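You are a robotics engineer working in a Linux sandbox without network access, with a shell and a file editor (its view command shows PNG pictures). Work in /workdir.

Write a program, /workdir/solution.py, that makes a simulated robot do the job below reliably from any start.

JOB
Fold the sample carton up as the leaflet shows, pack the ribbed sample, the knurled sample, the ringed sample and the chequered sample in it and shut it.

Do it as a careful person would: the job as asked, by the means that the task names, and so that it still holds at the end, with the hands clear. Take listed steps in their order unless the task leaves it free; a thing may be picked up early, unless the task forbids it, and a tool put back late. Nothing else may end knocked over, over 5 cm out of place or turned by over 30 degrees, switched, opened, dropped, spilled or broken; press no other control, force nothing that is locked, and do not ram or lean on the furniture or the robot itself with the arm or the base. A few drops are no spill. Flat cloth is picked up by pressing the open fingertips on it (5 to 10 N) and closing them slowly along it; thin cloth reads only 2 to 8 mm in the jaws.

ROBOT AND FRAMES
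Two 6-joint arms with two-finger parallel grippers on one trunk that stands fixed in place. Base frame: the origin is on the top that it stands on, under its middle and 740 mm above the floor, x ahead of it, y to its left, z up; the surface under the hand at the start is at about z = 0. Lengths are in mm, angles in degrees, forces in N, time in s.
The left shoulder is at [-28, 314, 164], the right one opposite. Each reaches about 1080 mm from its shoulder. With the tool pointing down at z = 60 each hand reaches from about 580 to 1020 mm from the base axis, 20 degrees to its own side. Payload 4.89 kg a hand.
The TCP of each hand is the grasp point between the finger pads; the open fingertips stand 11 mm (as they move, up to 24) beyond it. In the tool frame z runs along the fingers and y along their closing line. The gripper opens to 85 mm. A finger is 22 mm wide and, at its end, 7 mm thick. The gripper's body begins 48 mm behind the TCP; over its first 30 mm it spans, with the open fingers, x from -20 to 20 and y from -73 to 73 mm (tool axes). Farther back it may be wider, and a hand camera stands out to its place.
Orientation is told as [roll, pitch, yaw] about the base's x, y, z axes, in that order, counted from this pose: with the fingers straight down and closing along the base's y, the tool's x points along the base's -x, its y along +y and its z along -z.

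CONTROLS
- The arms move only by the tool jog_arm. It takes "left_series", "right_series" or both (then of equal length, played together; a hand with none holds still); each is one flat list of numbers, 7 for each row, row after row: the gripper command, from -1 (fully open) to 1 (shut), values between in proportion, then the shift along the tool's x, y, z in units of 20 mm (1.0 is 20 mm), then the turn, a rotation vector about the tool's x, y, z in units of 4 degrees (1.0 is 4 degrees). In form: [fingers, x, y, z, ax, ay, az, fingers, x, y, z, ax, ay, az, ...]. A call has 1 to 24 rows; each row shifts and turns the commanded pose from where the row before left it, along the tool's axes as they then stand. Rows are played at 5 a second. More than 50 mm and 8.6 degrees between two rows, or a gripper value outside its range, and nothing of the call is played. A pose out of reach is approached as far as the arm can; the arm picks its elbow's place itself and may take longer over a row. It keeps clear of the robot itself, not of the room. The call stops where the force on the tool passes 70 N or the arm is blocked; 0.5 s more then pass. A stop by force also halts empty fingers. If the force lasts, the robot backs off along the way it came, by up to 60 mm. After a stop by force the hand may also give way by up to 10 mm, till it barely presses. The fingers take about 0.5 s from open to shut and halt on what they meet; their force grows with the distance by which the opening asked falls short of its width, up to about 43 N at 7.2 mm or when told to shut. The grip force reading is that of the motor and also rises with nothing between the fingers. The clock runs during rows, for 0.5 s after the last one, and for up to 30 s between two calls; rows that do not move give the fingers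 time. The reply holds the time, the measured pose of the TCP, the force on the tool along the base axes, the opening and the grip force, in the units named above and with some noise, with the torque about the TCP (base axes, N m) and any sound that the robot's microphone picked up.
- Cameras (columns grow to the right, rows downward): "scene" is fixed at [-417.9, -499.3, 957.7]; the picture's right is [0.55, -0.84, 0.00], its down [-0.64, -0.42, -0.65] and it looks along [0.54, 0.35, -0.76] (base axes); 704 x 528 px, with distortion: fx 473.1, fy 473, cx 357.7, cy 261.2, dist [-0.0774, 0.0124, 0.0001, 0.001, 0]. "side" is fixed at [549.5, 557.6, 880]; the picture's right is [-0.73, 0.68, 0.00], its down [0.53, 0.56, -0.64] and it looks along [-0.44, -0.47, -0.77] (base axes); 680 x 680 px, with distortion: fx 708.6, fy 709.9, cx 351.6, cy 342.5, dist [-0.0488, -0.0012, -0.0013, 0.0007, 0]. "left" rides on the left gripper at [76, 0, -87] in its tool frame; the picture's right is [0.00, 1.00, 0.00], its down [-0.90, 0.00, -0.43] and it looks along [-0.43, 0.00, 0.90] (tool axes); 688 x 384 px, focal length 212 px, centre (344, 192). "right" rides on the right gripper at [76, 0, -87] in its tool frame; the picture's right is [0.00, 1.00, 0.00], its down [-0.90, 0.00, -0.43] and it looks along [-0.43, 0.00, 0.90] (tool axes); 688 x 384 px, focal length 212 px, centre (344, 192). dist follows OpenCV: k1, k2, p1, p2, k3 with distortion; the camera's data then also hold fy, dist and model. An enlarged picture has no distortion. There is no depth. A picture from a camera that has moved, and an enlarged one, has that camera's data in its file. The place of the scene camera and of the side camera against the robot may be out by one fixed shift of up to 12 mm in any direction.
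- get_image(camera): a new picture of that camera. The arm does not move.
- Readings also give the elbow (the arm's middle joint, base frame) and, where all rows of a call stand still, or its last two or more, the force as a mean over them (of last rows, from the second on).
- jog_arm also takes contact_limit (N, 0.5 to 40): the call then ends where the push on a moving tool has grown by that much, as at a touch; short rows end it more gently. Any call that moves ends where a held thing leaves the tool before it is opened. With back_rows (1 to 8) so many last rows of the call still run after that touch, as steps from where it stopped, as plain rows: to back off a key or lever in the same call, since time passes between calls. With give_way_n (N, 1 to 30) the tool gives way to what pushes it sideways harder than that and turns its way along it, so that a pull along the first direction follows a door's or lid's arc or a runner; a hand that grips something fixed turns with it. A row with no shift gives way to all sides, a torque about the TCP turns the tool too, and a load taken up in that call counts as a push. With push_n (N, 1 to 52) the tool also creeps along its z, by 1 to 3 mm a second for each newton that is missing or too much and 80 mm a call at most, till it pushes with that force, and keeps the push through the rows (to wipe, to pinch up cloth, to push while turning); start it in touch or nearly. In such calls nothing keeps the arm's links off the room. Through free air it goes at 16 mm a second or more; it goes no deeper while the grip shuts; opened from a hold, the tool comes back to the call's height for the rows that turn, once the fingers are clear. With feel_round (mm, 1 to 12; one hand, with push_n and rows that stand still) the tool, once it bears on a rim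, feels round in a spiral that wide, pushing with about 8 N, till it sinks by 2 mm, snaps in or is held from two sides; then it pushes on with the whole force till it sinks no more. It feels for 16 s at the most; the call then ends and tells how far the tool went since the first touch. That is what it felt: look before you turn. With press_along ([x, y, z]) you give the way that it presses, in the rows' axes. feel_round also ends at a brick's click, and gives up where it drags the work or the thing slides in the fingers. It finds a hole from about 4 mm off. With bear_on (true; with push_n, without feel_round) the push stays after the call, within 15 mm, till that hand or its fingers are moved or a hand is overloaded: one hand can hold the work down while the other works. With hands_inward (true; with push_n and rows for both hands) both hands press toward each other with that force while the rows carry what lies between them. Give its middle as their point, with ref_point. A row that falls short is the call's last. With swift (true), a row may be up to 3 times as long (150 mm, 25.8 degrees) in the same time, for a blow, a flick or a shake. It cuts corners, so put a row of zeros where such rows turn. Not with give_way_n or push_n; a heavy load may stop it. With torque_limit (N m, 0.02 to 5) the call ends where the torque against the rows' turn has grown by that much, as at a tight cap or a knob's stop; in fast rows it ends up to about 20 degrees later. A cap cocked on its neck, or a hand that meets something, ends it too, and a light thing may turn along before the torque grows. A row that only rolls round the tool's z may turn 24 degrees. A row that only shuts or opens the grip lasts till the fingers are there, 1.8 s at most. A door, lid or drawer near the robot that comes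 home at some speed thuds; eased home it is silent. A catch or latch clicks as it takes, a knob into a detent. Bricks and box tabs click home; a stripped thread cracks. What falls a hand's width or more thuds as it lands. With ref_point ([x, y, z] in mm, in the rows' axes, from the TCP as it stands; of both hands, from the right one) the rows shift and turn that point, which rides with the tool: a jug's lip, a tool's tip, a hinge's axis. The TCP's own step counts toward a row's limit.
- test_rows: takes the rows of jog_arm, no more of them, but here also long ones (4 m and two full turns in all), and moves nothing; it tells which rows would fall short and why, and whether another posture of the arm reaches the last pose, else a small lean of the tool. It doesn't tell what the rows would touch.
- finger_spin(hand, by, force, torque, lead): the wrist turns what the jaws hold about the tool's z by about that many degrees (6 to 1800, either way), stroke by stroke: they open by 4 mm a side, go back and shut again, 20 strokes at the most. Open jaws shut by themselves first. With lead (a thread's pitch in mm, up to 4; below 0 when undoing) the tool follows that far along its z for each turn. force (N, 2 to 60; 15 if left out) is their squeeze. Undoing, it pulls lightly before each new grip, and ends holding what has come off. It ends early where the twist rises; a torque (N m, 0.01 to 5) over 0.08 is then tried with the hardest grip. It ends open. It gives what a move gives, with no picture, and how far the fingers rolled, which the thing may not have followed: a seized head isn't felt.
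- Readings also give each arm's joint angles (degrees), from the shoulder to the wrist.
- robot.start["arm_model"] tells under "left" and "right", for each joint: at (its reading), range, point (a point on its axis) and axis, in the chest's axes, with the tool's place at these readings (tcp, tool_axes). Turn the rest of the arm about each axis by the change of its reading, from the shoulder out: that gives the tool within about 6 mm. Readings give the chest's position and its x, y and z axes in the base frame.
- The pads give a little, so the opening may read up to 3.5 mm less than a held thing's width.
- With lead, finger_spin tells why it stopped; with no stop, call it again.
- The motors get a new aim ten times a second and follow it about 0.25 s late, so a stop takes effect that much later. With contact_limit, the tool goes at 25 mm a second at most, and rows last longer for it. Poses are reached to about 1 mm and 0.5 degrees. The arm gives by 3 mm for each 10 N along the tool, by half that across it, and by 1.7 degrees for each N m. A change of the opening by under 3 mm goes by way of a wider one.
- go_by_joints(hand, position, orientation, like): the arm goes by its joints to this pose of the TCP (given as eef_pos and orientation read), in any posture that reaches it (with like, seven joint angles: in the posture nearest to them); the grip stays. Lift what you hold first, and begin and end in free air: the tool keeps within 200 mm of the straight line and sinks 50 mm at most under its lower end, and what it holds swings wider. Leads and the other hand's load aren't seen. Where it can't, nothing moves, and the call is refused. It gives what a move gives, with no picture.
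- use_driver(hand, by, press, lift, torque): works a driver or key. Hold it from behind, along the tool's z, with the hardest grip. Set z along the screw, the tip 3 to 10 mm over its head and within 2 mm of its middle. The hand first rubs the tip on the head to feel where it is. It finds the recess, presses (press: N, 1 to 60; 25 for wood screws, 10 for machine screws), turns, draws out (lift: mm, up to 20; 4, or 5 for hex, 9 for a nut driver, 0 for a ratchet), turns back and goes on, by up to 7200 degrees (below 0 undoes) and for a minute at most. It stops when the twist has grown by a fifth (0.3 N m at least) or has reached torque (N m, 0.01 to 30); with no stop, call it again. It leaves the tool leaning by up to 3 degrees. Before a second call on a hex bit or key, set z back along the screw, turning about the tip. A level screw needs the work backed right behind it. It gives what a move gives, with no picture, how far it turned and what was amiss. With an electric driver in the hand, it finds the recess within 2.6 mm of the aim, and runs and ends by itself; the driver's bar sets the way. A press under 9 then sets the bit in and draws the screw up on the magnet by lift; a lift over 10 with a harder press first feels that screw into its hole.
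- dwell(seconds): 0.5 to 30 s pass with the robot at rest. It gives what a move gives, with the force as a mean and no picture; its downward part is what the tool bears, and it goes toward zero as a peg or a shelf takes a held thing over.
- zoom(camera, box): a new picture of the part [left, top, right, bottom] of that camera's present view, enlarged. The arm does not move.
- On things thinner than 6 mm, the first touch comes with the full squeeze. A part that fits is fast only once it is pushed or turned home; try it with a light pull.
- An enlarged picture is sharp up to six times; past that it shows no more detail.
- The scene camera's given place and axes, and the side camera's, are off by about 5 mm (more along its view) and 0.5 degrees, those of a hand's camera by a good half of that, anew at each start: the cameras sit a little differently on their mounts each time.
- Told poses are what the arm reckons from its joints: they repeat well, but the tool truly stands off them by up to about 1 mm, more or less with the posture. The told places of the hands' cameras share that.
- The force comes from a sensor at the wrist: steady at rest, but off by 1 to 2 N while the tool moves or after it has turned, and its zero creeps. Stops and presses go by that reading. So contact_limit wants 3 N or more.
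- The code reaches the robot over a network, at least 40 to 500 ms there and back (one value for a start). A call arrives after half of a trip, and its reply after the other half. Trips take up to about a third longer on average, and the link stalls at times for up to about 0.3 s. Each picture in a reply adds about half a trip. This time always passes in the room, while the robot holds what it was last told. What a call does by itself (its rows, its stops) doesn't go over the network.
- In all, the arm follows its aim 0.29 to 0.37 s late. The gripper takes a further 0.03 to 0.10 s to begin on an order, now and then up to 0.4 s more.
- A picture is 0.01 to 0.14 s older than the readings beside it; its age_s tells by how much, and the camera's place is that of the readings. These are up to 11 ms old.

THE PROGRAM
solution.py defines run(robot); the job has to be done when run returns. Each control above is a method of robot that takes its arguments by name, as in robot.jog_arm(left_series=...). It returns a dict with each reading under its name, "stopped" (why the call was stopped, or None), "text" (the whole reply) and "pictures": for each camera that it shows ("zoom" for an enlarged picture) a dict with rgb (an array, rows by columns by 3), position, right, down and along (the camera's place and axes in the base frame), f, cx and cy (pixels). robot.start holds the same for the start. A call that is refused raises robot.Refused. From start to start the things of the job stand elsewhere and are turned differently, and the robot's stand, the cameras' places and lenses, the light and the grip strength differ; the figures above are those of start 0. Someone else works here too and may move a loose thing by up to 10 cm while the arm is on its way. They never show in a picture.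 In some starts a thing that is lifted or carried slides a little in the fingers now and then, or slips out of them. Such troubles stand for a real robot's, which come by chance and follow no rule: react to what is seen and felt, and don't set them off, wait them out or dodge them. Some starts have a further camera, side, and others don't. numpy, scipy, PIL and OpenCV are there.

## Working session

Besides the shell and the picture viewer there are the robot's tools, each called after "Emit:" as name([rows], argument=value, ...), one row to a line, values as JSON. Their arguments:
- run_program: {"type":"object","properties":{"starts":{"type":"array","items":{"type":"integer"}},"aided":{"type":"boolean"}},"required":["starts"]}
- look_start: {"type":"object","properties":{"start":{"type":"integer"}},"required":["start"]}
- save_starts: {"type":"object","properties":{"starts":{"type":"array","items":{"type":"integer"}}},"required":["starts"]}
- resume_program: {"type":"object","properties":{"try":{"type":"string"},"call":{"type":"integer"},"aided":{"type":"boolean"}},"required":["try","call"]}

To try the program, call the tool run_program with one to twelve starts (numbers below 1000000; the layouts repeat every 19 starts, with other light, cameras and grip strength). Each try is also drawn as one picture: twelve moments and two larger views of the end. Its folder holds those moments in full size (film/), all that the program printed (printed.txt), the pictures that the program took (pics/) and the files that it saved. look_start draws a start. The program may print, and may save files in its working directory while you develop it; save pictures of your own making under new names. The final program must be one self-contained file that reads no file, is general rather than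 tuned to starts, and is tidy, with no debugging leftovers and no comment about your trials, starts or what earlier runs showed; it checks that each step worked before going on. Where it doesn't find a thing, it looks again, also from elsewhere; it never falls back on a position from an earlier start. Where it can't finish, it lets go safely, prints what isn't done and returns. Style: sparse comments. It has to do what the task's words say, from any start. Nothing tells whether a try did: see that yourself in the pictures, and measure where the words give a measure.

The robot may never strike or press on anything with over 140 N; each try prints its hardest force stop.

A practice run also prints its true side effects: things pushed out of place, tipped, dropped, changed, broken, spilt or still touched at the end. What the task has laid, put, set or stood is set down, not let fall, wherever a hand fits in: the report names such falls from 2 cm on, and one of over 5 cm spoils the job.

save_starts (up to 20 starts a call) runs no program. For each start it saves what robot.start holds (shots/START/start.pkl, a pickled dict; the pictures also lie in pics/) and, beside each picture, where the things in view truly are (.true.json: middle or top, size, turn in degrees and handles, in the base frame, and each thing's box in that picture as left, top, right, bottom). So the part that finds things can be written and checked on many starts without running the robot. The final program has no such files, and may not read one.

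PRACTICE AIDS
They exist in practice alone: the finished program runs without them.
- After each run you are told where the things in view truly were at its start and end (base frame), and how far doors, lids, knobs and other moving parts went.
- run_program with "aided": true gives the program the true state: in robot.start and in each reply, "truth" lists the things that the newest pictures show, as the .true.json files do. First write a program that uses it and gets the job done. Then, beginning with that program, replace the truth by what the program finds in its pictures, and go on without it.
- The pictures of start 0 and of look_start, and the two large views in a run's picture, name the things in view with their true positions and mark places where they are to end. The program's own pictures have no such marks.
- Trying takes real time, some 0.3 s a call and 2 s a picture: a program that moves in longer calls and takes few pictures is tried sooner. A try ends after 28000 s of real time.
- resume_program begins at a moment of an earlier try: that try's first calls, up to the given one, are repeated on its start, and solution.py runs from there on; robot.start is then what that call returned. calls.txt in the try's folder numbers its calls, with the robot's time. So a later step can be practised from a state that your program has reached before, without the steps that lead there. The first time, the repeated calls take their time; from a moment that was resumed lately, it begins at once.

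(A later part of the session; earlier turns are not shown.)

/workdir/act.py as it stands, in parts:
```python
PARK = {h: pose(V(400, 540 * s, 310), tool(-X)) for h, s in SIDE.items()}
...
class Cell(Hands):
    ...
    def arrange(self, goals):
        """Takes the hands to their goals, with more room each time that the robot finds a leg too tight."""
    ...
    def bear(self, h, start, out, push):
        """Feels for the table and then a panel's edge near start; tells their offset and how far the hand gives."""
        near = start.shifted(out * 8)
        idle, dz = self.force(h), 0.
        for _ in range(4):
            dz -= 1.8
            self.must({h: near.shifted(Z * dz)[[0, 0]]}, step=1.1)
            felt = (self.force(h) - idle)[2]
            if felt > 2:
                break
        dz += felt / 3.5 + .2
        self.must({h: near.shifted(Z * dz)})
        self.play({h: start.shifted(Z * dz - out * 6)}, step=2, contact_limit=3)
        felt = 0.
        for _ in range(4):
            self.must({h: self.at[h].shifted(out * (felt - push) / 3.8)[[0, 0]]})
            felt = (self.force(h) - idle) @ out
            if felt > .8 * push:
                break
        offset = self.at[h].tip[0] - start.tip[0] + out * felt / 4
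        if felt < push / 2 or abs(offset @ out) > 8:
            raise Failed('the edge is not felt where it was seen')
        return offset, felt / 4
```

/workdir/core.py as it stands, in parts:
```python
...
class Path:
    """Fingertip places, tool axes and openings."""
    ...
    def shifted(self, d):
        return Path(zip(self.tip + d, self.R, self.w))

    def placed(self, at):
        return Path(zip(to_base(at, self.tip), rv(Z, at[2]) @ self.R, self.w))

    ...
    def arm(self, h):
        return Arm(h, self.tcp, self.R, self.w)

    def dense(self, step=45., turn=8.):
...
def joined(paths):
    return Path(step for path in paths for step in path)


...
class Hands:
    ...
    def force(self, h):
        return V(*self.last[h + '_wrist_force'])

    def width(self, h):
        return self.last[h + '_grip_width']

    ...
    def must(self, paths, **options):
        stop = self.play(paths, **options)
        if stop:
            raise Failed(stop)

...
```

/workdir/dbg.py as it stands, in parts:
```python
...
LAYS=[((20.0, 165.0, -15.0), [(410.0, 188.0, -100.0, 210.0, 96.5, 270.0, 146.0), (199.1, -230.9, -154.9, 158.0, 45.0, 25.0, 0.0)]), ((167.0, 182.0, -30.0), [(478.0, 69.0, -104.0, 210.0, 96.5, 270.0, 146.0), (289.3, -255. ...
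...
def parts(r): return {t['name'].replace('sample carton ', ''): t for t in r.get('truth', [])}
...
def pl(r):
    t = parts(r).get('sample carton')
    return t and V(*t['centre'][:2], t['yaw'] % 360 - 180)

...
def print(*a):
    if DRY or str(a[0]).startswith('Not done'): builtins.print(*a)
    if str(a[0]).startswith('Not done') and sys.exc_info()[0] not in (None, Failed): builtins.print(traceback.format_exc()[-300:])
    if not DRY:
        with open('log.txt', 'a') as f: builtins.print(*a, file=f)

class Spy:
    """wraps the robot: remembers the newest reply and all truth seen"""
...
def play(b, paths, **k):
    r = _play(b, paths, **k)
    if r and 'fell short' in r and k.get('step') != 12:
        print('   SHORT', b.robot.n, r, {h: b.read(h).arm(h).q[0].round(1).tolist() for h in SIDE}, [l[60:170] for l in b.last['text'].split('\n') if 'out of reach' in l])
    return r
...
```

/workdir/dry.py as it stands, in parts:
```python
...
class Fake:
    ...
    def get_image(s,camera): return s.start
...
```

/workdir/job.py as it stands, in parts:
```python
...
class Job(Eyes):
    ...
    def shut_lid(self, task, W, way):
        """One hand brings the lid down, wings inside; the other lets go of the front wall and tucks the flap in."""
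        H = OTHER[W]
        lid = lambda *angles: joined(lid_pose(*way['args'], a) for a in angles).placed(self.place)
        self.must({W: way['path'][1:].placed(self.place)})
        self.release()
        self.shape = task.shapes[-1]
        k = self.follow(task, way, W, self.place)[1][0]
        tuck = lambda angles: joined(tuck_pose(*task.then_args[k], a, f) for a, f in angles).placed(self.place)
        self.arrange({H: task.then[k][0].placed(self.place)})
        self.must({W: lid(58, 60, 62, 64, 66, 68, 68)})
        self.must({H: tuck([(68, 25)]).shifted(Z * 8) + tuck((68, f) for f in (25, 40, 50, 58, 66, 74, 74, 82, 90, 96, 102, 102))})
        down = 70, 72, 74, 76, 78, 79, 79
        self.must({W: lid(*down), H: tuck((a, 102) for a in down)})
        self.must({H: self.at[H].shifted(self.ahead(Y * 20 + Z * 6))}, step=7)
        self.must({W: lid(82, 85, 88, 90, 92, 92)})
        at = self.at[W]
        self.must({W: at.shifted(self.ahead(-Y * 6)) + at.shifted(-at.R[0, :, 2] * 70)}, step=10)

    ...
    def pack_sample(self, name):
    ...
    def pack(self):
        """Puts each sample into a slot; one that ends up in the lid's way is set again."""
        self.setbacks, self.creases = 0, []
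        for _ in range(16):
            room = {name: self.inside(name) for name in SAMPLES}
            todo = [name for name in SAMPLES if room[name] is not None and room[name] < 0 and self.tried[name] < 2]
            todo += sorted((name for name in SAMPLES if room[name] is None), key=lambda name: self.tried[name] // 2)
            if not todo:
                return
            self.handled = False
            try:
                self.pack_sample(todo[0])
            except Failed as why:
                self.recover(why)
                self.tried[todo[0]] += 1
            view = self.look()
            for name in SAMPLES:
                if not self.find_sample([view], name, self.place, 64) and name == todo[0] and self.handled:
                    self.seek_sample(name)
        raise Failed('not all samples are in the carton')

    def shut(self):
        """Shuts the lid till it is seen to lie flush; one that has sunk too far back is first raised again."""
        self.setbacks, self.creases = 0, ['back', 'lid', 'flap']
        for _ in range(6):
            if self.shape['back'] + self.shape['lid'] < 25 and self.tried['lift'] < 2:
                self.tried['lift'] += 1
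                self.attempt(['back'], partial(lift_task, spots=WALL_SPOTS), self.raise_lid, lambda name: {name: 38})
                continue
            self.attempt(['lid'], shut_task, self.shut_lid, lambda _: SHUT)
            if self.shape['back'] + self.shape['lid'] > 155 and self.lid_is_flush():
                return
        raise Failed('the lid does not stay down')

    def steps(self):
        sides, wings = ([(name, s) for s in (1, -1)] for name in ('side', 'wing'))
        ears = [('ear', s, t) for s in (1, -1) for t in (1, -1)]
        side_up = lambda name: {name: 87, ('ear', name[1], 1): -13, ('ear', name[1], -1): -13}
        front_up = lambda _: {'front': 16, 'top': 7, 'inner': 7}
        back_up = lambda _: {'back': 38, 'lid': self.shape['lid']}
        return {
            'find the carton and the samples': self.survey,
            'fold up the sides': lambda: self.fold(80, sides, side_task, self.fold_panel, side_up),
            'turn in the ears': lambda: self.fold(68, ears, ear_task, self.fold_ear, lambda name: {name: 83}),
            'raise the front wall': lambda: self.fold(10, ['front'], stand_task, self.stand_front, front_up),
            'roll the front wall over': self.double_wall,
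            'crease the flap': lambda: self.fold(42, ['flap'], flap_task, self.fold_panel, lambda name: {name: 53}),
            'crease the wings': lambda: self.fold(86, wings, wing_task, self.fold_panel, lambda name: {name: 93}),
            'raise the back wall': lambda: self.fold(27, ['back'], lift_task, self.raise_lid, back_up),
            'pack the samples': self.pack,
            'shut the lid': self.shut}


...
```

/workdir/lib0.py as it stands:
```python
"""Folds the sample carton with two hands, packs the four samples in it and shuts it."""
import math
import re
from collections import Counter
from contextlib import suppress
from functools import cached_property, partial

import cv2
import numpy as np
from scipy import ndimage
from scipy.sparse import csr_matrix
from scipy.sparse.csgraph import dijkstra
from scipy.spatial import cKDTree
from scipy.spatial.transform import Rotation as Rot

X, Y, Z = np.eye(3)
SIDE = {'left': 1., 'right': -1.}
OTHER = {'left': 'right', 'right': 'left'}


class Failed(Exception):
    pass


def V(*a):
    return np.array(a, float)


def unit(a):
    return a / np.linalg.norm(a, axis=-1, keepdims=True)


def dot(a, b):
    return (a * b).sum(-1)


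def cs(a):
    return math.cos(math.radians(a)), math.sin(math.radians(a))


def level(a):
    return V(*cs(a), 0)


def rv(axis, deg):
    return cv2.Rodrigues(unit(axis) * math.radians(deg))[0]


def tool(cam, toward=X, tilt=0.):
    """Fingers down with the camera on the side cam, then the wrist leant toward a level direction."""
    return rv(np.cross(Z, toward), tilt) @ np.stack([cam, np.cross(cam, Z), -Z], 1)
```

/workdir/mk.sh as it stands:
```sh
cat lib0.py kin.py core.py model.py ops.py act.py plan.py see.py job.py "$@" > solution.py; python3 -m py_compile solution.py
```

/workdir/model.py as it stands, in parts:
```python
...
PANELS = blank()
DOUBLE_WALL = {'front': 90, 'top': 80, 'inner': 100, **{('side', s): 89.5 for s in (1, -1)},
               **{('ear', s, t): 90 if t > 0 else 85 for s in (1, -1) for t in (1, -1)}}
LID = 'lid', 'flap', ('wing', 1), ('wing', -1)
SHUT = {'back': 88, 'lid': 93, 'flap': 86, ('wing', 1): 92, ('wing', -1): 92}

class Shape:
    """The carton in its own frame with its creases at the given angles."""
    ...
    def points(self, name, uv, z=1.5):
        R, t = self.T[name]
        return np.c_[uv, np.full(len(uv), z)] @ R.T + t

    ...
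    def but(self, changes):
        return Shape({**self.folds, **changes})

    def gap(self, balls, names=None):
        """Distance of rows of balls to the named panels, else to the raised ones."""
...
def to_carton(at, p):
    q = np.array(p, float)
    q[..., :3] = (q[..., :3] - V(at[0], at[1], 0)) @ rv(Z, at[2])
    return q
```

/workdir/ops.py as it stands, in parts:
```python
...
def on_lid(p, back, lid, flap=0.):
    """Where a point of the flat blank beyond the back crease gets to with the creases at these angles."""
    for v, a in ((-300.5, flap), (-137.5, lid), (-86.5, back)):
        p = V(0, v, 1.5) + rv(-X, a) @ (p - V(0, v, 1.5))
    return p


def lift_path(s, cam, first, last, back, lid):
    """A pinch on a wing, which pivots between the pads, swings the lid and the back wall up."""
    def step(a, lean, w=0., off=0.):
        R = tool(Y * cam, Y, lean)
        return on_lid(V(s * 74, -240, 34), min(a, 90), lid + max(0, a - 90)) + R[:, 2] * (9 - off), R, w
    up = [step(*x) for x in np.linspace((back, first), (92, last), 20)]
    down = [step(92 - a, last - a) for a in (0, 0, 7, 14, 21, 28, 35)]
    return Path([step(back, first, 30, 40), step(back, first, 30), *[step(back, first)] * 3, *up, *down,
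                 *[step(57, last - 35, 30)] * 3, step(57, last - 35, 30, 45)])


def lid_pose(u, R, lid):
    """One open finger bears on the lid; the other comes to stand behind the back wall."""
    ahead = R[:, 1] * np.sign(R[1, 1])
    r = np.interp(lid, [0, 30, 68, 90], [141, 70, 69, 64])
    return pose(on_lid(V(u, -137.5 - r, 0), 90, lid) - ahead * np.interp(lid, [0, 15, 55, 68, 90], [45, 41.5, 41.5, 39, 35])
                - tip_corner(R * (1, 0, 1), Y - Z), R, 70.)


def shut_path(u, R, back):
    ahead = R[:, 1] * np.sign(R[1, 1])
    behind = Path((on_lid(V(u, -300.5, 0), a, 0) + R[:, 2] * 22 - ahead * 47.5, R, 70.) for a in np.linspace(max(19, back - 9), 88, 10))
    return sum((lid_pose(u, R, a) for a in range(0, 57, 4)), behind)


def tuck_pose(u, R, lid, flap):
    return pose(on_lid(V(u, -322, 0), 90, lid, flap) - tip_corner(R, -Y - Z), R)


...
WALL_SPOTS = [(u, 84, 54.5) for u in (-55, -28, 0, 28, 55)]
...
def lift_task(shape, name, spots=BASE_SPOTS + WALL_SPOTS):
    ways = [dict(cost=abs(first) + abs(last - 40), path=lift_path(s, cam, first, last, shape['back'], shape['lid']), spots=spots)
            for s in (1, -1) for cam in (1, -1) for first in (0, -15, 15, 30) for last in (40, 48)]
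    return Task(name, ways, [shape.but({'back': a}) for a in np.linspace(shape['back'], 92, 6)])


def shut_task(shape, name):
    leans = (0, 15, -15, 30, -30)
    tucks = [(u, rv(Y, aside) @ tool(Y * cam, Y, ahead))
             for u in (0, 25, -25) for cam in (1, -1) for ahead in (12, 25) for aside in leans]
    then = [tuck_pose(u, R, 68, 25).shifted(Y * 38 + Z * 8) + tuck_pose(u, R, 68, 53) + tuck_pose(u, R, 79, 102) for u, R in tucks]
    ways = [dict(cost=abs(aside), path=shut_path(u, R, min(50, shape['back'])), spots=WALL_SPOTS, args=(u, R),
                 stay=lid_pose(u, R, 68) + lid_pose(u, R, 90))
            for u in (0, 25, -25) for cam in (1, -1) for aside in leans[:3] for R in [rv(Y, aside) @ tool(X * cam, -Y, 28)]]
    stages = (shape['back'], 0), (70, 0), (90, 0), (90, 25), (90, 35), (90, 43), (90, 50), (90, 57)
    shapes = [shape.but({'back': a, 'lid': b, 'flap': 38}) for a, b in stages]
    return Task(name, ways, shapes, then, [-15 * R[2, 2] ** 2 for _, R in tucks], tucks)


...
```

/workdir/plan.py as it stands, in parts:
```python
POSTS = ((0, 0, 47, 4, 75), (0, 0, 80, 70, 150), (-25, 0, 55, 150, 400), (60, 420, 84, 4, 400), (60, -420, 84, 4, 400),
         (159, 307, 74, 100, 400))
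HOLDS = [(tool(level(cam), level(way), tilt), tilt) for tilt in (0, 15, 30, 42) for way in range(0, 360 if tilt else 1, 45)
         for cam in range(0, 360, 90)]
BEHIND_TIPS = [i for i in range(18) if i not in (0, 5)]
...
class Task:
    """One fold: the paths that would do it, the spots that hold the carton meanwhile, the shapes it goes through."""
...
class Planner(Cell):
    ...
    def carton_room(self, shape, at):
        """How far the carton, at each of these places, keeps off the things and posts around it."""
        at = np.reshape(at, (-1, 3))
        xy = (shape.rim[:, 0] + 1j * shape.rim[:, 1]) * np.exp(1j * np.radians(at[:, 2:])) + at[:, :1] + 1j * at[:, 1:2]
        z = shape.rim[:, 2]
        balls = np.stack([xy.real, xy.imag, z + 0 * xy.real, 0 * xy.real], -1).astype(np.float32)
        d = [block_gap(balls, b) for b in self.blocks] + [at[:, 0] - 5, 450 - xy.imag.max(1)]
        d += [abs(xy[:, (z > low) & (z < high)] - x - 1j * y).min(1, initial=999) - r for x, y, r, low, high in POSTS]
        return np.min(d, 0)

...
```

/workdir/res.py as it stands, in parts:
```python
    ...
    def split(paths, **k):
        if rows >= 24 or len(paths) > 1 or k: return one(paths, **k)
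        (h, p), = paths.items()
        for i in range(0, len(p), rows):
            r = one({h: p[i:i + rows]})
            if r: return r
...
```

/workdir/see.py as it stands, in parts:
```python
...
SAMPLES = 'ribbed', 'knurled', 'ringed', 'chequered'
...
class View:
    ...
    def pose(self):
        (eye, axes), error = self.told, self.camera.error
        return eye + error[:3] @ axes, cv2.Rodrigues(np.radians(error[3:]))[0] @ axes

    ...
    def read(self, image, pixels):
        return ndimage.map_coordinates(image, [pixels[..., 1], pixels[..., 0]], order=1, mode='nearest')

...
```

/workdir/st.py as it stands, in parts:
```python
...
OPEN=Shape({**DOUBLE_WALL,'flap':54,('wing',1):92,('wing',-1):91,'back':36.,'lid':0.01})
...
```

```bash
cd /workdir; ls runs/065_start92 | head; cat runs/065_start92/printed.txt; sed -n 255,275p runs/065_start92/calls.txt; cat runs/065_start94/printed.txt; sed -n 468,490p runs/065_start94/calls.txt; cat tmp/t102.py; cat dry.py | head -80
```

```text
calls.txt
film
film.png
pics
printed.txt
solution.py
Trying again: stopped in row 2 (right hand): the force on the tool passed its limit at 70 N (the readings are from after the stop); the commanded pose is now the measured one
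255 655.9 s jog_arm
256 656.3 s zoom
257 657.7 s test_rows
258 663.6 s jog_arm
259 664.1 s get_image
260 664.7 s get_image
261 666.6 s jog_arm
262 668.9 s jog_arm
263 669.4 s test_rows
264 672.0 s jog_arm
265 674.5 s jog_arm
266 675.8 s jog_arm
267 677.4 s jog_arm
268 678.9 s jog_arm
269 681.0 s jog_arm
270 683.1 s jog_arm
271 683.6 s test_rows
272 689.6 s jog_arm
273 692.0 s jog_arm
274 692.5 s zoom
275 694.2 s test_rows
Trying again: stopped in row 5 (left hand): the force on the tool passed its limit at 70 N (the readings are from after the stop); the commanded pose is now the measured one
Trying again: stopped in row 5 (right hand): the force on the tool changed by as much as was asked; the commanded pose now lies on the row's line, as far along as the tool got
Trying again: the sample is not where it was
468 1036.5 s jog_arm
469 1036.7 s test_rows
470 1039.0 s jog_arm
471 1039.1 s zoom
472 1039.7 s test_rows
473 1043.7 s jog_arm
474 1043.9 s get_image
475 1045.2 s jog_arm
476 1046.9 s jog_arm
477 1049.0 s jog_arm
478 1049.2 s test_rows
479 1053.3 s jog_arm
480 1053.4 s zoom
481 1054.0 s test_rows
482 1059.4 s jog_arm
483 1059.6 s get_image
484 1061.5 s jog_arm
485 1061.8 s test_rows
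486 1068.1 s jog_arm
487 1071.1 s jog_arm
488 1071.3 s zoom
489 1071.9 s test_rows
490 1077.5 s jog_arm
exec(open('/workdir/st.py').read())
import traceback
b=state(7,(180,146,-102),{},dict(ribbed=(171,105,78,3),knurled=(179,191,-102,3),ringed=(92,-284,83,7),chequered=(17,-273,79,7)))
b.packing=1
from_pic(b,'left','runs/065_start102/pics/596_zoom.json'); print({h:p.tip[0] for h,p in b.at.items()}, b.at['left'].arm('left').q, PARK['left'].arm('left').q)
print('park room',{h:b.room(h,PARK[h],None,b.place) for h in SIDE}, b.room('left',b.at['left'],PARK['right'],b.place))
print('route',b.best_route('left',b.at['left'],PARK['left'],PARK['right'],b.place)[0])
try: b.pack_sample('ringed')
except Failed: traceback.print_exc()
import sys,pickle,numpy as np,json,glob
import solution as S
from scipy.spatial.transform import Rotation as Rot
R0=np.diag([-1.,1,-1])
class Fake:
    class Refused(Exception): pass
    def __init__(s,i):
        s.start=pickle.load(open(f'shots/{i}/start.pkl','rb')); s.r=dict(s.start); th={}
        for f in glob.glob(f'shots/{i}/pics/*.true.json'):
            for t in json.load(open(f))['things']: th[t['name']]=t
        s.start['truth']=s.r['truth']=list(th.values()); s.r['stopped']=None
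    def jog_arm(s,**k):
        r=dict(s.r); r['stopped']=None
        for h in ('left','right'):
            a=k.get(h+'_series')
            if not a: continue
            p=np.array(r[h+'_eef_pos']); R=Rot.from_euler('xyz',r[h+'_orientation'],degrees=True).as_matrix()@R0; a=np.reshape(a,(-1,7))
            assert len(a)<=24
            for x in a:
                assert np.linalg.norm(x[1:4])<2.5 and np.linalg.norm(x[4:])<2.15
                p=p+R@x[1:4]*20; R=R@Rot.from_rotvec(x[4:]*4,degrees=True).as_matrix()
            w=round((1-x[0])*42.5,1); w={0:2.8,7.5:9.7,36:46 if p[2]<400 and s.job.__dict__.get('packing') else 36}.get(w,w)
            r[h+'_eef_pos']=list(p); r[h+'_orientation']=list(Rot.from_matrix(R@R0).as_euler('xyz',degrees=True)); r[h+'_grip_width']=w
        r['heard']='click, click'; r['text']=''; r['time_s']=round(r['time_s']+.2*max(len(k.get(h+'_series',[])) for h in ('left','right'))/7+.8,1); s.r=r; return r
    def get_image(s,camera): return s.start
    def zoom(s,camera,box): return dict(s.start,pictures={'zoom':s.start['pictures'][camera]})
    def dwell(s,seconds): s.r['time_s']+=seconds; return s.r
    def test_rows(s,**k): return dict(text='')
S.DRY=True
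S.Cell.bear=lambda b,*a:(np.zeros(3),4.)
f=Fake(int(sys.argv[1]))
def survey(b):
    b.place = S.pl(b.robot.start); b.blocks = list(min(S.LAYS, key=lambda l: np.abs(S.V(*l[0]) - b.place).sum())[1])
    for n in S.SAMPLES: t = b.robot.known[n + ' sample']; b.samples[n] = S.V(*t['centre'][:2], t['yaw'], t['foot_top_z'][0])
    b.overview(0*S.Z); b.look()
def look(b): b.go_look(S.to_base(b.place, b.shape.rim))
_sd=S.Cell.set_down
def set_down(b):
    h=b.loaded; R=b.at[h].R[0]; b.samples[b.cur]=S.V(*b.at[h].tip[0,:2], np.degrees(np.arctan2(R[1,1],R[0,1])), 3); _sd(b)
S.Cell.set_down=set_down; S.wrap(S.Job,'pack_sample',before=lambda b,n:setattr(b,'cur',n))
S.wrap(S.Job,'shut_lid',after=lambda b,*a:setattr(b,'done',1))
_l=look
def look(b):
    if getattr(b,'done',0): b.shape=b.shape.but(S.STANCES['lid'][-1])
    b.shape=b.shape.but({k:np.float64(v)+.01 for k,v in b.shape.folds.items()}); _l(b)
S.Eyes.lid_is_flush=lambda b:bool(b.go_look(S.to_base(b.place,b.shape.rim),turns=(0,90,180,270),aside=b.ahead(S.X)*200-S.Z*70)) and not print('flush eye',[S.to_carton(b.place,p.tcp[0]+p.R[0]@S.EYE) for p in b.at.values()]);S.Eyes.survey=survey; S.Eyes.look=look; S.Eyes.picture=lambda b,*a:None; S.Job.confirm=lambda b,*a:None; S.Eyes.find_sample=lambda b,*a:True
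S.wrap(S.Job,'survey',before=lambda b:setattr(f,'job',b)); S.wrap(S.Job,'pack',before=lambda b:setattr(b,'packing',1),after=lambda b,r:setattr(b,'packing',0))
import os; os.chdir('tmp'); N=sys.argv[1]
job=S.Job(S.Spy(f)); f.job=job; steps=list(job.steps().items()); k0=int(sys.argv[2]) if len(sys.argv)>2 else 0; k1=int(sys.argv[3]) if len(sys.argv)>3 else 99
if k0:
    st,f.r=pickle.load(open(f'dry/{N}_{k0}.pkl','rb')); job.__dict__.update(st)
try:
    for k,(title,step) in list(enumerate(steps))[k0:k1]:
        step(); pickle.dump(({k:v for k,v in job.__dict__.items() if k!='robot'},f.r),open(f'dry/{N}_{k+1}.pkl','wb'))
except S.Failed as e: print('Not done',title,e)
print('END',round(f.r['time_s']))
```

```bash
cd /workdir; ls runs/065_start92/pics | awk -F_ '$1>300 && $1<345' | tr '\n' ' '; echo; ls runs/065_start92/pics | grep -c png; python3 - <<'E'
import re
for run in ('065_start92','065_start94'):
    L=[l.split() for l in open(f'/workdir/runs/{run}/calls.txt')]
    import glob,os
    P=sorted(os.path.basename(f)[:-4] for f in glob.glob(f'/workdir/runs/{run}/pics/*.png'))
    C=[l for l in L if len(l)>3 and l[3] in('zoom','get_image')]
    P=[p for p in P if not p.startswith('000')]
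    print(len(C),len(P))
    for c,p in zip(C,P):
        if (run.endswith('92') and 240<int(c[0])<295) or (run.endswith('94') and 455<int(c[0])<500): print(c[0],p,end=' | ')
E
```

```text
302_right.json 302_right.png 303_left.json 303_left.png 318_zoom.json 318_zoom.png 322_right.json 322_right.png 323_left.json 323_left.png 342_zoom.json 342_zoom.png 
80
76 76
245 287_zoom | 248 290_left | 256 299_zoom | 259 302_right | 260 303_left | 274 318_zoom | 278 322_right | 279 323_left | 91 91
457 512_right | 464 519_right | 471 527_zoom | 474 530_right | 480 536_zoom | 483 539_right | 488 544_zoom | 492 548_right | 499 556_right | 
```

```bash
cd /workdir; python3 - <<'E'
import cv2,numpy as np
g=[]
for r,ns in (('92',['299_zoom','302_right','303_left','318_zoom']),('94',['527_zoom','530_right','536_zoom','539_right'])):
    for n in ns:
        im=cv2.imread(f'runs/065_start{r}/pics/{n}.png'); im=cv2.resize(im,(688,384),interpolation=cv2.INTER_AREA); cv2.putText(im,r+' '+n,(4,14),0,.5,(0,255,255),1,cv2.LINE_AA); g.append(im)
cv2.imwrite('tmp/v.png',np.vstack([np.hstack(g[i:i+2]) for i in range(0,8,2)]))
E
```

```text
(no output)
```

View /workdir/tmp/v.png

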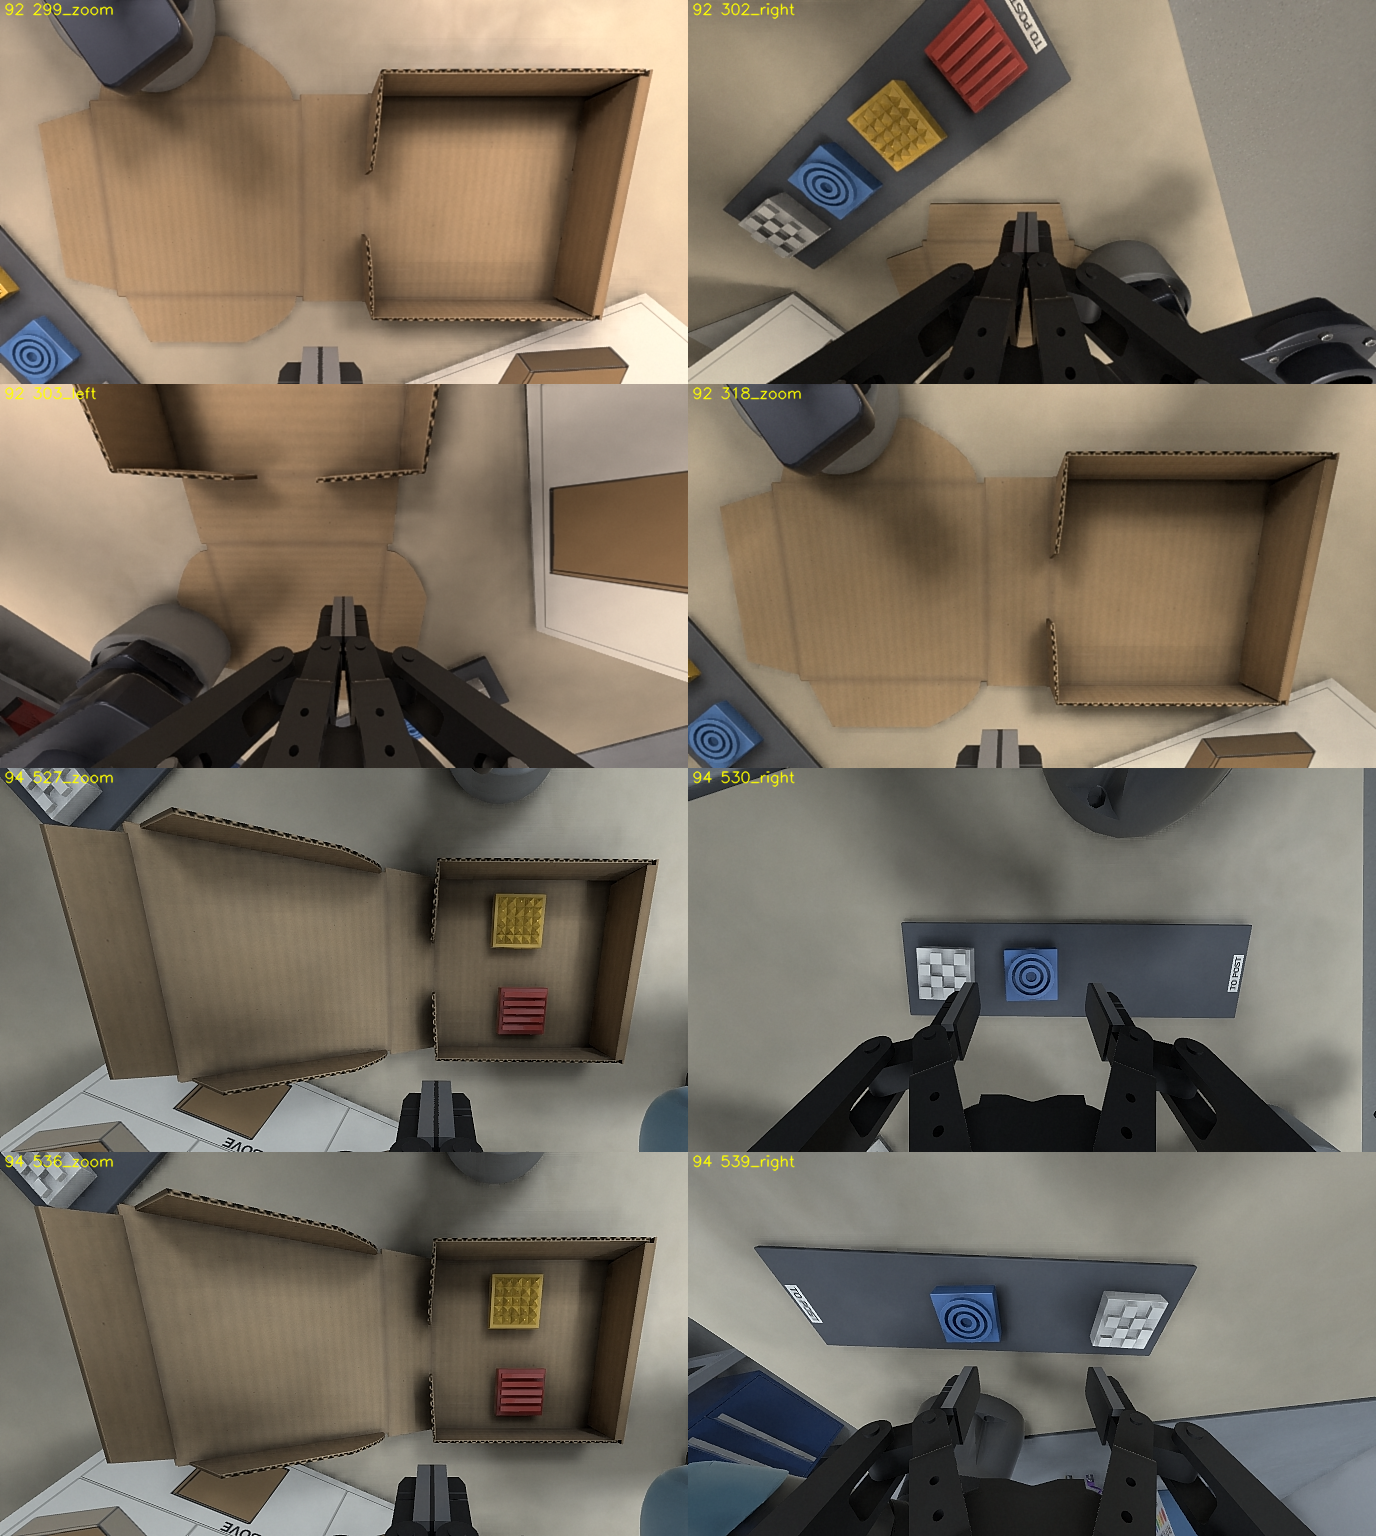

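```bash
cd /workdir; mkdir -p bak6; cp lib0.py kin.py core.py model.py ops.py act.py plan.py see.py job.py bak6/; grep -n "STANCES" -A12 see.py | head -90
```

```text
254:STANCES = {'front': [dict(front=a, top=b, inner=c) for a, b, c in ((0, 0, 0), (16, 7, 7), (45, 45, 60), (90, 80, 100))],
255-           'back': [dict(back=a, lid=0) for a in (0, 20, 38)],
256-           'lid': [dict(back=a, lid=b, flap=c) for a, b, c in ((50, 15, 55), (50, 35, 55), (70, 45, 55), (87, 72, 75), (88, 92, 87))]}
257-SWINGS = {'front': (-6, 100, 2.5), 'top': (-6, 100, 6), 'back': (-4, 100, 1), 'lid': (-15, 98, 1.5)}
258-
259-
260-def edges_found(views, place, shape, reach=2):
261-    """The share of the carton's edges that the views show where they should be, and the number of points tried."""
262-    outlines = [Outline(view, place, shape) for view in views]
263-    found = np.concatenate([o.edges(reach)[1] > .45 for o in outlines])
264-    share = np.concatenate([o.share for o in outlines])
265-    return found @ share / max(share.sum(), 1), share.sum()
266-
--
274:    guesses = [shape] + [shape.but(stance) for name in doubtful for stance in STANCES.get(name, ())]
275-    place, shape = max((settle(place, guess, 18, 10, 5, 3) for guess in guesses), key=score)
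276-    for name in doubtful:
277-        angles = [shape[name], *np.arange(*SWINGS.get(name, (-60 * (name[0] == 'ear'), 125, 4)))]
278-        shape = max((shape.but({name: a}) for a in angles), key=lambda s: score((place, s)) - abs(s[name] - shape[name]) / 20)
279-    return settle(place, shape, 5, 3, 2)
280-
281-
282-def carton_moved(views, place, shape):
283-    """Whether pictures from close by speak against the carton's supposed place."""
284-    found, tried = edges_found(views, place, shape, 4)
285-    if tried < 20:
286-        return False
```

```bash
cd /workdir; cat runs/065_start91/printed.txt; sed -n 528,575p runs/065_start91/calls.txt | tr '\n' ';'; ls runs/065_start91/pics | grep zoom.png | tail -14 | tr '\n' ' '
```

```text
Trying again: the carton is not where it was
Not done: shut the lid. Reason: the lid does not stay down.
528 1113.3 s get_image;529 1114.6 s jog_arm;530 1116.6 s jog_arm;531 1117.9 s jog_arm;532 1120.3 s jog_arm;533 1121.8 s jog_arm;534 1122.0 s test_rows;535 1127.0 s jog_arm;536 1127.0 s zoom;537 1131.4 s test_rows;538 1137.0 s jog_arm;539 1137.0 s get_image;540 1137.2 s get_image;541 1138.5 s jog_arm;542 1140.5 s jog_arm;543 1140.6 s test_rows;544 1142.9 s jog_arm;545 1148.5 s jog_arm;546 1149.8 s jog_arm;547 1149.9 s test_rows;548 1152.9 s jog_arm;549 1155.0 s jog_arm;550 1158.4 s jog_arm;551 1160.5 s jog_arm;552 1161.9 s jog_arm;553 1163.4 s jog_arm;554 1164.5 s jog_arm;555 1165.4 s jog_arm;556 1167.8 s jog_arm;557 1168.0 s test_rows;558 1174.2 s jog_arm;559 1176.0 s jog_arm;560 1176.1 s zoom;561 1179.8 s test_rows;562 1184.0 s jog_arm;563 1184.0 s zoom;564 1185.1 s test_rows;565 1190.0 s jog_arm;566 1190.1 s get_image;567 1190.2 s get_image;568 1191.6 s jog_arm;569 1193.6 s jog_arm;570 1193.7 s test_rows;571 1196.0 s jog_arm;572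 1201.6 s jog_arm;573 1202.9 s jog_arm;574 1203.1 s test_rows;575 1205.9 s jog_arm;591_zoom.png 616_zoom.png 619_zoom.png 643_zoom.png 647_zoom.png 670_zoom.png 674_zoom.png 685_zoom.png 695_zoom.png 718_zoom.png 722_zoom.png 733_zoom.png 756_zoom.png 761_zoom.png 
```

```bash
cd /workdir; python3 - <<'E'
import re
def sub(f,a,b):
    s=open(f).read(); assert s.count(a)==1,(f,a,s.count(a)); open(f,'w').write(s.replace(a,b))
s=open('ops.py').read()
a=s.index('def lift_path'); b=s.index('def lid_pose')
s=s[:a]+'''def lift_folds(shape):
    """The back and lid creases on the way up. The lid is led bent, since pulled straight it would tip over backward."""
    return np.linspace((shape['back'], shape['lid']), (90, 10 - min(0, shape['lid'])), 20)


def lift_path(s, cam, first, last, folds):
    """A pinch on a wing, which pivots between the pads, swings the lid and the back wall up."""
    def step(angles, lean, w=0., off=0.):
        R = tool(Y * cam, Y, lean)
        return on_lid(V(s * 74, -240, 34), *angles) + R[:, 2] * (9 - off), R, w
    up = [step(*x) for x in zip(folds, np.linspace(first, last, len(folds)))]
    down = [step(folds[-1] + (V(55, 5) - folds[-1]) * k / 5, last - 7 * k) for k in (0, 0, 1, 2, 3, 4, 5)]
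    return Path([step(folds[0], first, 30, 40), step(folds[0], first, 30), *[step(folds[0], first)] * 3, *up, *down,
                 *[step((55, 5), last - 35, 30)] * 3, step((55, 5), last - 35, 30, 45)])


'''+s[b:]
a=s.index('def shut_path'); b=s.index('def tuck_pose')
s=s[:a]+'''def shut_path(u, R, shape):
    """From behind the resting lid till it is most of the way down; if it is bent already, the back wall is pushed up with it."""
    if shape['lid'] > 22:
        hinge, turn = V(0, -86.5, 52.5), rv(X, 12)
        end = lid_pose(u, R, 68)
        path = pose(hinge + turn @ (end.tip[0] - hinge) - Y * 2, turn @ R, 70.)
    else:
        ahead, angles = R[:, 1] * np.sign(R[1, 1]), np.linspace(max(19, lid_slope(shape) - 9), 88, 10)
        path = Path((on_lid(V(u, -300.5, 0), a, 0) + R[:, 2] * 22 - ahead * 47.5, R, 70.) for a in angles)
        path = sum((lid_pose(u, R, a) for a in range(0, 57, 4)), path)
    rear = min(shape.points(name, PANELS[name][3])[:, 1].min() for name in LID[:2])
    return (path[0].shifted(Y * min(-1, rear - 55 - path.tip[0, 1])) + path).dense(24)


def lid_slope(shape):
    return shape['back'] + .76 * shape['lid']


'''+s[b:]
open('ops.py','w').write(s)
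sub('ops.py','''    ways = [dict(cost=abs(first) + abs(last - 40), path=lift_path(s, cam, first, last, shape['back'], shape['lid']), spots=spots)
            for s in (1, -1) for cam in (1, -1) for first in (0, -15, 15, 30) for last in (40, 48)]
    return Task(name, ways, [shape.but({'back': a}) for a in np.linspace(shape['back'], 92, 6)])''',
'''    folds = lift_folds(shape)
    ways = [dict(cost=abs(first) + abs(last - 40), path=lift_path(s, cam, first, last, folds), spots=spots)
            for s in (1, -1) for cam in (1, -1) for first in (0, -15, 15, 30) for last in (40, 48)]
    return Task(name, ways, [shape.but({'back': a, 'lid': b}) for a, b in folds[[0, 4, 8, 12, 16, 19]]])''')
sub('ops.py',"path=shut_path(u, R, min(50, shape['back']))","path=shut_path(u, R, shape)")
sub('ops.py','''    stages = (shape['back'], 0), (70, 0), (90, 0), (90, 25), (90, 35), (90, 43), (90, 50), (90, 57)
''','''    stages = (min(70, lid_slope(shape)), 0), (70, 0), (90, 0), (90, 25), (90, 35), (90, 43), (90, 50), (90, 57)
''')
sub('see.py',"'lid': (-15, 98, 1.5)","'lid': (-33, 98, 1.5)")
sub('act.py',"step=1.1)","step=.65)")
sub('plan.py','''         (159, 307, 74, 100, 400))
''','''         (159, 307, 74, 100, 400))
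SHOULDER_SWEEPS = (60, 420, 218, 100, 400), (60, -420, 218, 100, 400)
''')
sub('plan.py','''        d += [abs(xy[:, (z > low) & (z < high)] - x - 1j * y).min(1, initial=999) - r for x, y, r, low, high in POSTS]''',
'''        posts = POSTS + SHOULDER_SWEEPS * bool(20 < shape['back'] < 45)
        d += [abs(xy[:, (z > low) & (z < high)] - x - 1j * y).min(1, initial=999) - r for x, y, r, low, high in posts]''')
sub('job.py','''                self.pack_sample(todo[0])
''','''                self.pack_sample(todo[0])
                self.setbacks = 0
''')
sub('job.py',"        self.must({W: lid(58, 60, 62, 64, 66, 68, 68)})","        self.must({W: (self.at[W] + lid(68)).dense(3, 2) + lid(68)})")
sub('job.py',"            if self.shape['back'] + self.shape['lid'] < 25 and self.tried['lift'] < 2:","            if lid_slope(self.shape) < 24 and self.tried['lift'] < 2:")
sub('job.py',"partial(lift_task, spots=WALL_SPOTS), self.raise_lid, lambda name: {name: 38})","partial(lift_task, spots=WALL_SPOTS), self.raise_lid, lambda _: RESTING)")
sub('job.py',"        back_up = lambda _: {'back': 38, 'lid': self.shape['lid']}\n","")
sub('job.py',"self.raise_lid, back_up)","self.raise_lid, lambda _: RESTING)")
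sub('model.py',"SHUT = {","RESTING = {'back': 37, 'lid': 2}\nSHUT = {")
E
sh mk.sh dbg.py; cat > tmp/t1.py <<'E'
exec(open('/workdir/st.py').read())
R=tool(X,-Y,28)
for b,l,f in ((36,0,54),(36,-9,54),(37,4,54),(50,45,65),(40,25,60),(45,15,60),(87,79,85)):
    s=OPEN.but({'back':b,'lid':l,'flap':f}); p=shut_path(0,R,s)
    h=p.arm('left').hand
    print((b,l),len(p),p.tip[0],p.tip[1],p.tip[-1],'gap',[round(float(s.gap(p[0].shifted(Z*z).arm('left').hand)[0]),1) for z in (0,30,62)], p.R[-1][:,2])
print(lift_path(1,1,0,40,lift_folds(OPEN.but({'back':0,'lid':0}))).tip[[0,1,5,24,25,26,31,32,35]])
E
python3 tmp/t1.py
```

```text
(36, 0) 35 [   0.  -314.6   55.6] [   0.  -309.5   55.6] [  0.  -66.3  73.1] gap [14.2, 14.1, 14.5] [ 0.   0.5 -0.9]
(36, -9) 35 [   0.  -334.8   32.1] [   0.  -319.5   32.1] [  0.  -66.3  73.1] gap [21.1, 16.4, 17.3] [ 0.   0.5 -0.9]
(37, 4) 26 [   0.  -305.2   68.8] [   0.  -302.2   68.8] [  0.  -66.3  73.1] gap [14.1, 16.4, 16.0] [ 0.   0.5 -0.9]
(50, 45) 6 [   0.  -174.3   67.3] [   0.  -151.8   67.3] [  0.  -62.   67.3] gap [25.5, 28.1, 30.9] [ 0.   0.6 -0.8]
(40, 25) 9 [   0.  -249.5   67.3] [   0.  -226.    67.3] [  0.  -62.   67.3] gap [42.6, 30.6, 26.5] [ 0.   0.6 -0.8]
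(45, 15) 26 [   0.  -265.1  116.3] [   0.  -264.1  116.3] [  0.  -66.3  73.1] gap [20.7, 21.2, 29.0] [ 0.   0.5 -0.9]
(87, 79) 5 [   0.  -144.2   67.3] [   0.  -123.6   67.3] [  0.  -62.   67.3] gap [44.5, 70.7, 96.2] [ 0.   0.6 -0.8]
[[  74.  -240.    65. ]
 [  74.  -240.    25. ]
 [  74.  -240.    25. ]
 [  74.   -42.5  140.9]
 [  74.   -42.5  140.9]
 [  74.   -42.5  140.9]
 [  74.  -139.6  139.3]
 [  74.  -139.6  139.3]
 [  74.  -135.7  184.2]]
```

```bash
cd /workdir; sed -i 's/+ path).dense(24)/+ path).dense(27)/' ops.py; cat > e.py <<'E'

def run(robot):
    b = Job(Spy(robot)); b.blocks = list(LAYS[91 % 19][1]); b.place = pl(robot.start); b.latched = True
    b.shape = Shape({**DOUBLE_WALL, **SHUT}); P = builtins.print
    b.at['left'] = b.read('left', 0.); b.at['right'] = b.read('right', 70.)
    def tell(*a):
        T = parts(b.last); p = pl(b.last)
        P(b.robot.n, *a, *['%s %s F%s w%.1f' % (h[0], to_carton(b.place, b.read(h).tip[0]).round().astype(int), (rv(Z, -b.place[2]) @ b.force(h)).round().astype(int), b.width(h)) for h in SIDE],
          None if p is None else to_carton((0, 0, b.place[2]), p - b.place).round(), ' '.join(x for x in angles(b.last).split() if x.split('=')[0] in 'bw lid lf llw rlw ls rs lbe rbe fw wt iw'.split()), b.last.get('heard') or '')
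    P(b.place); tell('start')
    for n in SAMPLES:
        t = parts(robot.start).get(n + ' sample')
        if t: P(n, to_carton(b.place, V(*t['centre'])), t['yaw'] - b.place[2])
    W, H = 'right', 'left'
    R = rv(Z, -b.place[2]) @ b.at[W].R[0]; P(R.round(2), to_carton(b.place, b.at[W].tip[0]), lid_pose(0, R, 79).tip)
    base = b.at[W]; d = lambda a: b.ahead(lid_pose(0, R, a).tip[0] - lid_pose(0, R, 79).tip[0])
    robot.get_image(camera='left'); robot.get_image(camera='right')
    for a in (82, 85, 88, 90, 92):
        r = b.play({W: base.shifted(d(a))[[0, 0]]}); tell('push', a)
    robot.get_image(camera='left'); robot.get_image(camera='right')
    at = b.at[W]
    b.play({W: at.shifted(b.ahead(-Y * 6)) + at.shifted(-at.R[0, :, 2] * 70)}, step=10); tell('off')
    presses = joined(pose(V(0, 48, 54), tool(level(a))) for a in range(0, 360, 45)).placed(b.place)
    room = {h: b.room(h, presses, PARK[OTHER[h]]) for h in SIDE}; P(room)
    h = max(SIDE, key=lambda h: room[h].max()); press = presses[room[h].argmax()]
    b.arrange({**PARK, h: press.shifted(Z * 62)}); robot.get_image(camera=h); tell('hover')
    for z in (30, 24, 18, 14, 10, 6, 3, 0, -3):
        r = b.play({h: press.shifted(Z * z)[[0, 0]]}, step=6); tell('press', z, r)
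        if b.force(h)[2] > 35: break
    robot.get_image(camera=h)
    b.play({h: press.shifted(Z * 62)}); tell('end'); robot.get_image(camera=h)
E
sh mk.sh dbg.py e.py
```

```text
(no output)
```

Emit:
resume_program(try="065_start91", call=552, aided=true)

```text
start 91: the program ran to its end; ended at 1187 s after 22 calls; force stops 0; side effects: none; picture: runs/066_start91/film.png
truly, at the start (base frame, mm): sample carton middle [171.0, 216.0, 2.0], turned -168.0 degrees; ribbed sample middle [342.0, -255.0, 16.0], turned 89.0 degrees; sample carton inside top [171.0, 214.0, 3.0], turned -168.0 degrees; knurled sample middle [266.0, -250.0, 16.0], turned 84.0 degrees; ringed sample middle [191.0, -245.0, 16.0], turned 88.0 degrees; chequered sample middle [115.0, -241.0, 16.0], turned 85.0 degrees; sample carton leaflet middle [426.0, 121.0, 133.0], turned -77.0 degrees; sample carton left lid wing middle [312.0, 19.0, 2.0], turned to 0.0 degrees (shut 90.0, open 0.0); sample carton left back ear middle [299.0, 129.0, 2.0], turned to 0.0 degrees (shut 90.0, open 0.0); sample carton left side middle [276.0, 238.0, 2.0], turned to -0.0 degrees (shut 90.0, open 0.0); sample carton lid middle [217.0, 2.0, 2.0], turned to 0.0 degrees (shut 90.0, open 0.0)
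truly, at the end (base frame, mm): sample carton middle [134.0, 120.0, 2.0], turned -140.0 degrees; sample carton inside top [135.0, 119.0, 3.0], turned -140.0 degrees; knurled sample middle [177.0, 91.0, 12.0], turned 130.0 degrees; ringed sample middle [110.0, 87.0, 12.0], turned 129.0 degrees; chequered sample middle [99.0, 151.0, 12.0], turned -51.0 degrees; sample carton lid flap middle [87.0, 177.0, 73.0], turned to 89.4 degrees (shut 90.0, open 0.0); sample carton lid middle [141.0, 112.0, 73.0], turned to 79.3 degrees (shut 90.0, open 0.0); sample carton wall top middle [81.0, 185.0, 52.0], turned to 93.6 degrees (shut 90.0, open 0.0); sample carton inner wall middle [83.0, 182.0, 27.0], turned to 85.5 degrees (shut 90.0, open 0.0); sample carton front wall middle [79.0, 187.0, 27.0], turned to 89.4 degrees (shut 90.0, open 0.0); sample carton right lid wing middle [77.0, 70.0, 54.0], turned to 92.5 degrees (shut 90.0, open 0.0); sample carton left lid wing middle [195.0, 167.0, 54.0], turned to 90.4 degrees (shut 90.0, open 0.0); sample carton left front ear middle [121.0, 218.0, 27.0], turned to 89.6 degrees (shut 90.0, open 0.0); sample carton right front ear middle [41.0, 151.0, 27.0], turned to 89.6 degrees (shut 90.0, open 0.0); sample carton left side middle [197.0, 172.0, 27.0], turned to 89.7 degrees (shut 90.0, open 0.0); sample carton right side middle [71.0, 68.0, 27.0], turned to 89.7 degrees (shut 90.0, open 0.0)
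truly, parts that move: sample carton left lid wing turns from 90 (shut) to 0 (open) degrees: 0 at the start, 0 to 157 on the way, 90.4 at the end; sample carton left back ear turns from 90 (shut) to 0 (open) degrees: 0 at the start, -27.9 to 153 on the way, 89.3 at the end; sample carton left side turns from 90 (shut) to 0 (open) degrees: -0 at the start, -0 to 146.7 on the way, 89.7 at the end; sample carton lid turns from 90 (shut) to 0 (open) degrees: 0 at the start, -0.9 to 79.7 on the way, 79.3 at the end; sample carton back wall turns from 90 (shut) to 0 (open) degrees: -0 at the start, -1 to 90.5 on the way, 86.2 at the end; sample carton front wall turns from 90 (shut) to 0 (open) degrees: -0 at the start, -0 to 90.5 on the way, 89.4 at the end; sample carton right side turns from 90 (shut) to 0 (open) degrees: -0 at the start, -0 to 146.6 on the way, 89.7 at the end; sample carton left front ear turns from 90 (shut) to 0 (open) degrees: -0 at the start, -27.9 to 155.5 on the way, 89.6 at the end
[133. 121.  39.]
0 start l [-19 104  67] F[ 0 -1 -1] w0.0 r [-24 -57  53] F[-2 -4 10] w71.9 [0. 0. 0.] bw=88 fw=89 iw=91 lbe=90 lid=77 lf=93 rbe=90 rlw=93 wt=88 
ribbed [43.3  1.  12. ] -180.0
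knurled [ 14.5 -50.4  12. ] 90.0
ringed [-39.4 -10.5  12. ] 90.0
chequered [-7.7 46.1 12. ] -90.0
[[-1.   0.  -0. ]
 [ 0.   0.9  0.5]
 [ 0.   0.5 -0.9]] [-24.1 -56.6  52.6] [[ -0.1 -54.   48.9]]
1 push 82 l [-19 104  67] F[-1 -1 -1] w0.0 r [-24 -56  52] F[-2 -3 18] w72.5 [0. 0. 0.] bw=89 fw=89 iw=91 lbe=90 lid=76 lf=94 rbe=90 rlw=93 wt=88 
2 push 85 l [-19 104  67] F[-1 -1 -1] w0.0 r [-24 -55  51] F[-4 -4 23] w72.8 [0. 0. 0.] bw=90 fw=89 iw=91 lbe=90 lid=76 lf=94 rbe=90 rlw=93 wt=88 
5 push 88 l [-19 104  67] F[ 0 -1  0] w0.0 r [-23 -55  50] F[-4 -2 21] w72.8 [0. 4. 0.] bw=86 fw=89 iw=91 lbe=89 lid=79 lf=89 rbe=89 rlw=93 wt=88 
6 push 90 l [-19 104  67] F[ 0 -1 -1] w0.0 r [-23 -56  50] F[-3 -2 24] w73.2 [0. 4. 0.] bw=86 fw=89 iw=91 lbe=89 lid=79 lf=89 rbe=89 rlw=93 wt=88 
7 push 92 l [-19 104  67] F[-1 -1 -1] w0.0 r [-23 -56  49] F[-4 -3 28] w74.1 [0. 4. 0.] bw=86 fw=89 iw=91 lbe=89 lid=79 lf=89 rbe=89 rlw=93 wt=88 
8 off l [-19 104  67] F[ 0 -1 -1] w0.0 r [-24 -89  99] F[0 0 0] w69.8 [ 0. -1.  1.] bw=86 fw=89 iw=91 lbe=89 lid=79 lf=89 rbe=89 wt=88 
{'left': array([ 49.2,  49.2,  31.6,  49.2,  49.2,  49.2, -17.4,  49.2]), 'right': array([-10.1, -20.6, -10.1, -10.1, -10.1, -10.1, -10.1, -10.1])}
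11 hover l [  0  48 116] F[-3 -1 -1] w0.0 r [-209 -681  312] F[ 2  2 -1] w0.0 [ 0. -1.  1.] fw=89 iw=91 llw=90 lid=79 lf=89 rlw=93 rs=90 wt=88 
12 press 30 None l [ 0 48 91] F[-3  3 20] w0.0 r [-209 -681  312] F[ 2  2 -1] w0.0 [ 0. -1.  1.] fw=89 iw=91 llw=90 lid=79 lf=89 rlw=93 rs=90 wt=88 
13 press 24 None l [ 0 47 90] F[-5  5 34] w0.0 r [-209 -681  312] F[ 2  3 -1] w0.0 [ 0. -1.  1.] fw=89 iw=87 llw=90 lid=80 lf=89 rlw=93 rs=90 wt=94 
14 press 18 None l [ 0 47 90] F[-4 10 49] w0.0 r [-209 -681  312] F[ 2  2 -1] w0.0 [ 0. -1.  1.] fw=89 iw=85 llw=90 lid=80 lf=89 rlw=93 rs=90 wt=95 
15 end l [  1  48 116] F[-4 -1 -1] w0.0 r [-209 -681  312] F[ 2  2 -1] w0.0 [ 0. -1.  1.] fw=89 iw=86 llw=90 ls=90 lid=79 lf=89 rlw=92 wt=94
```

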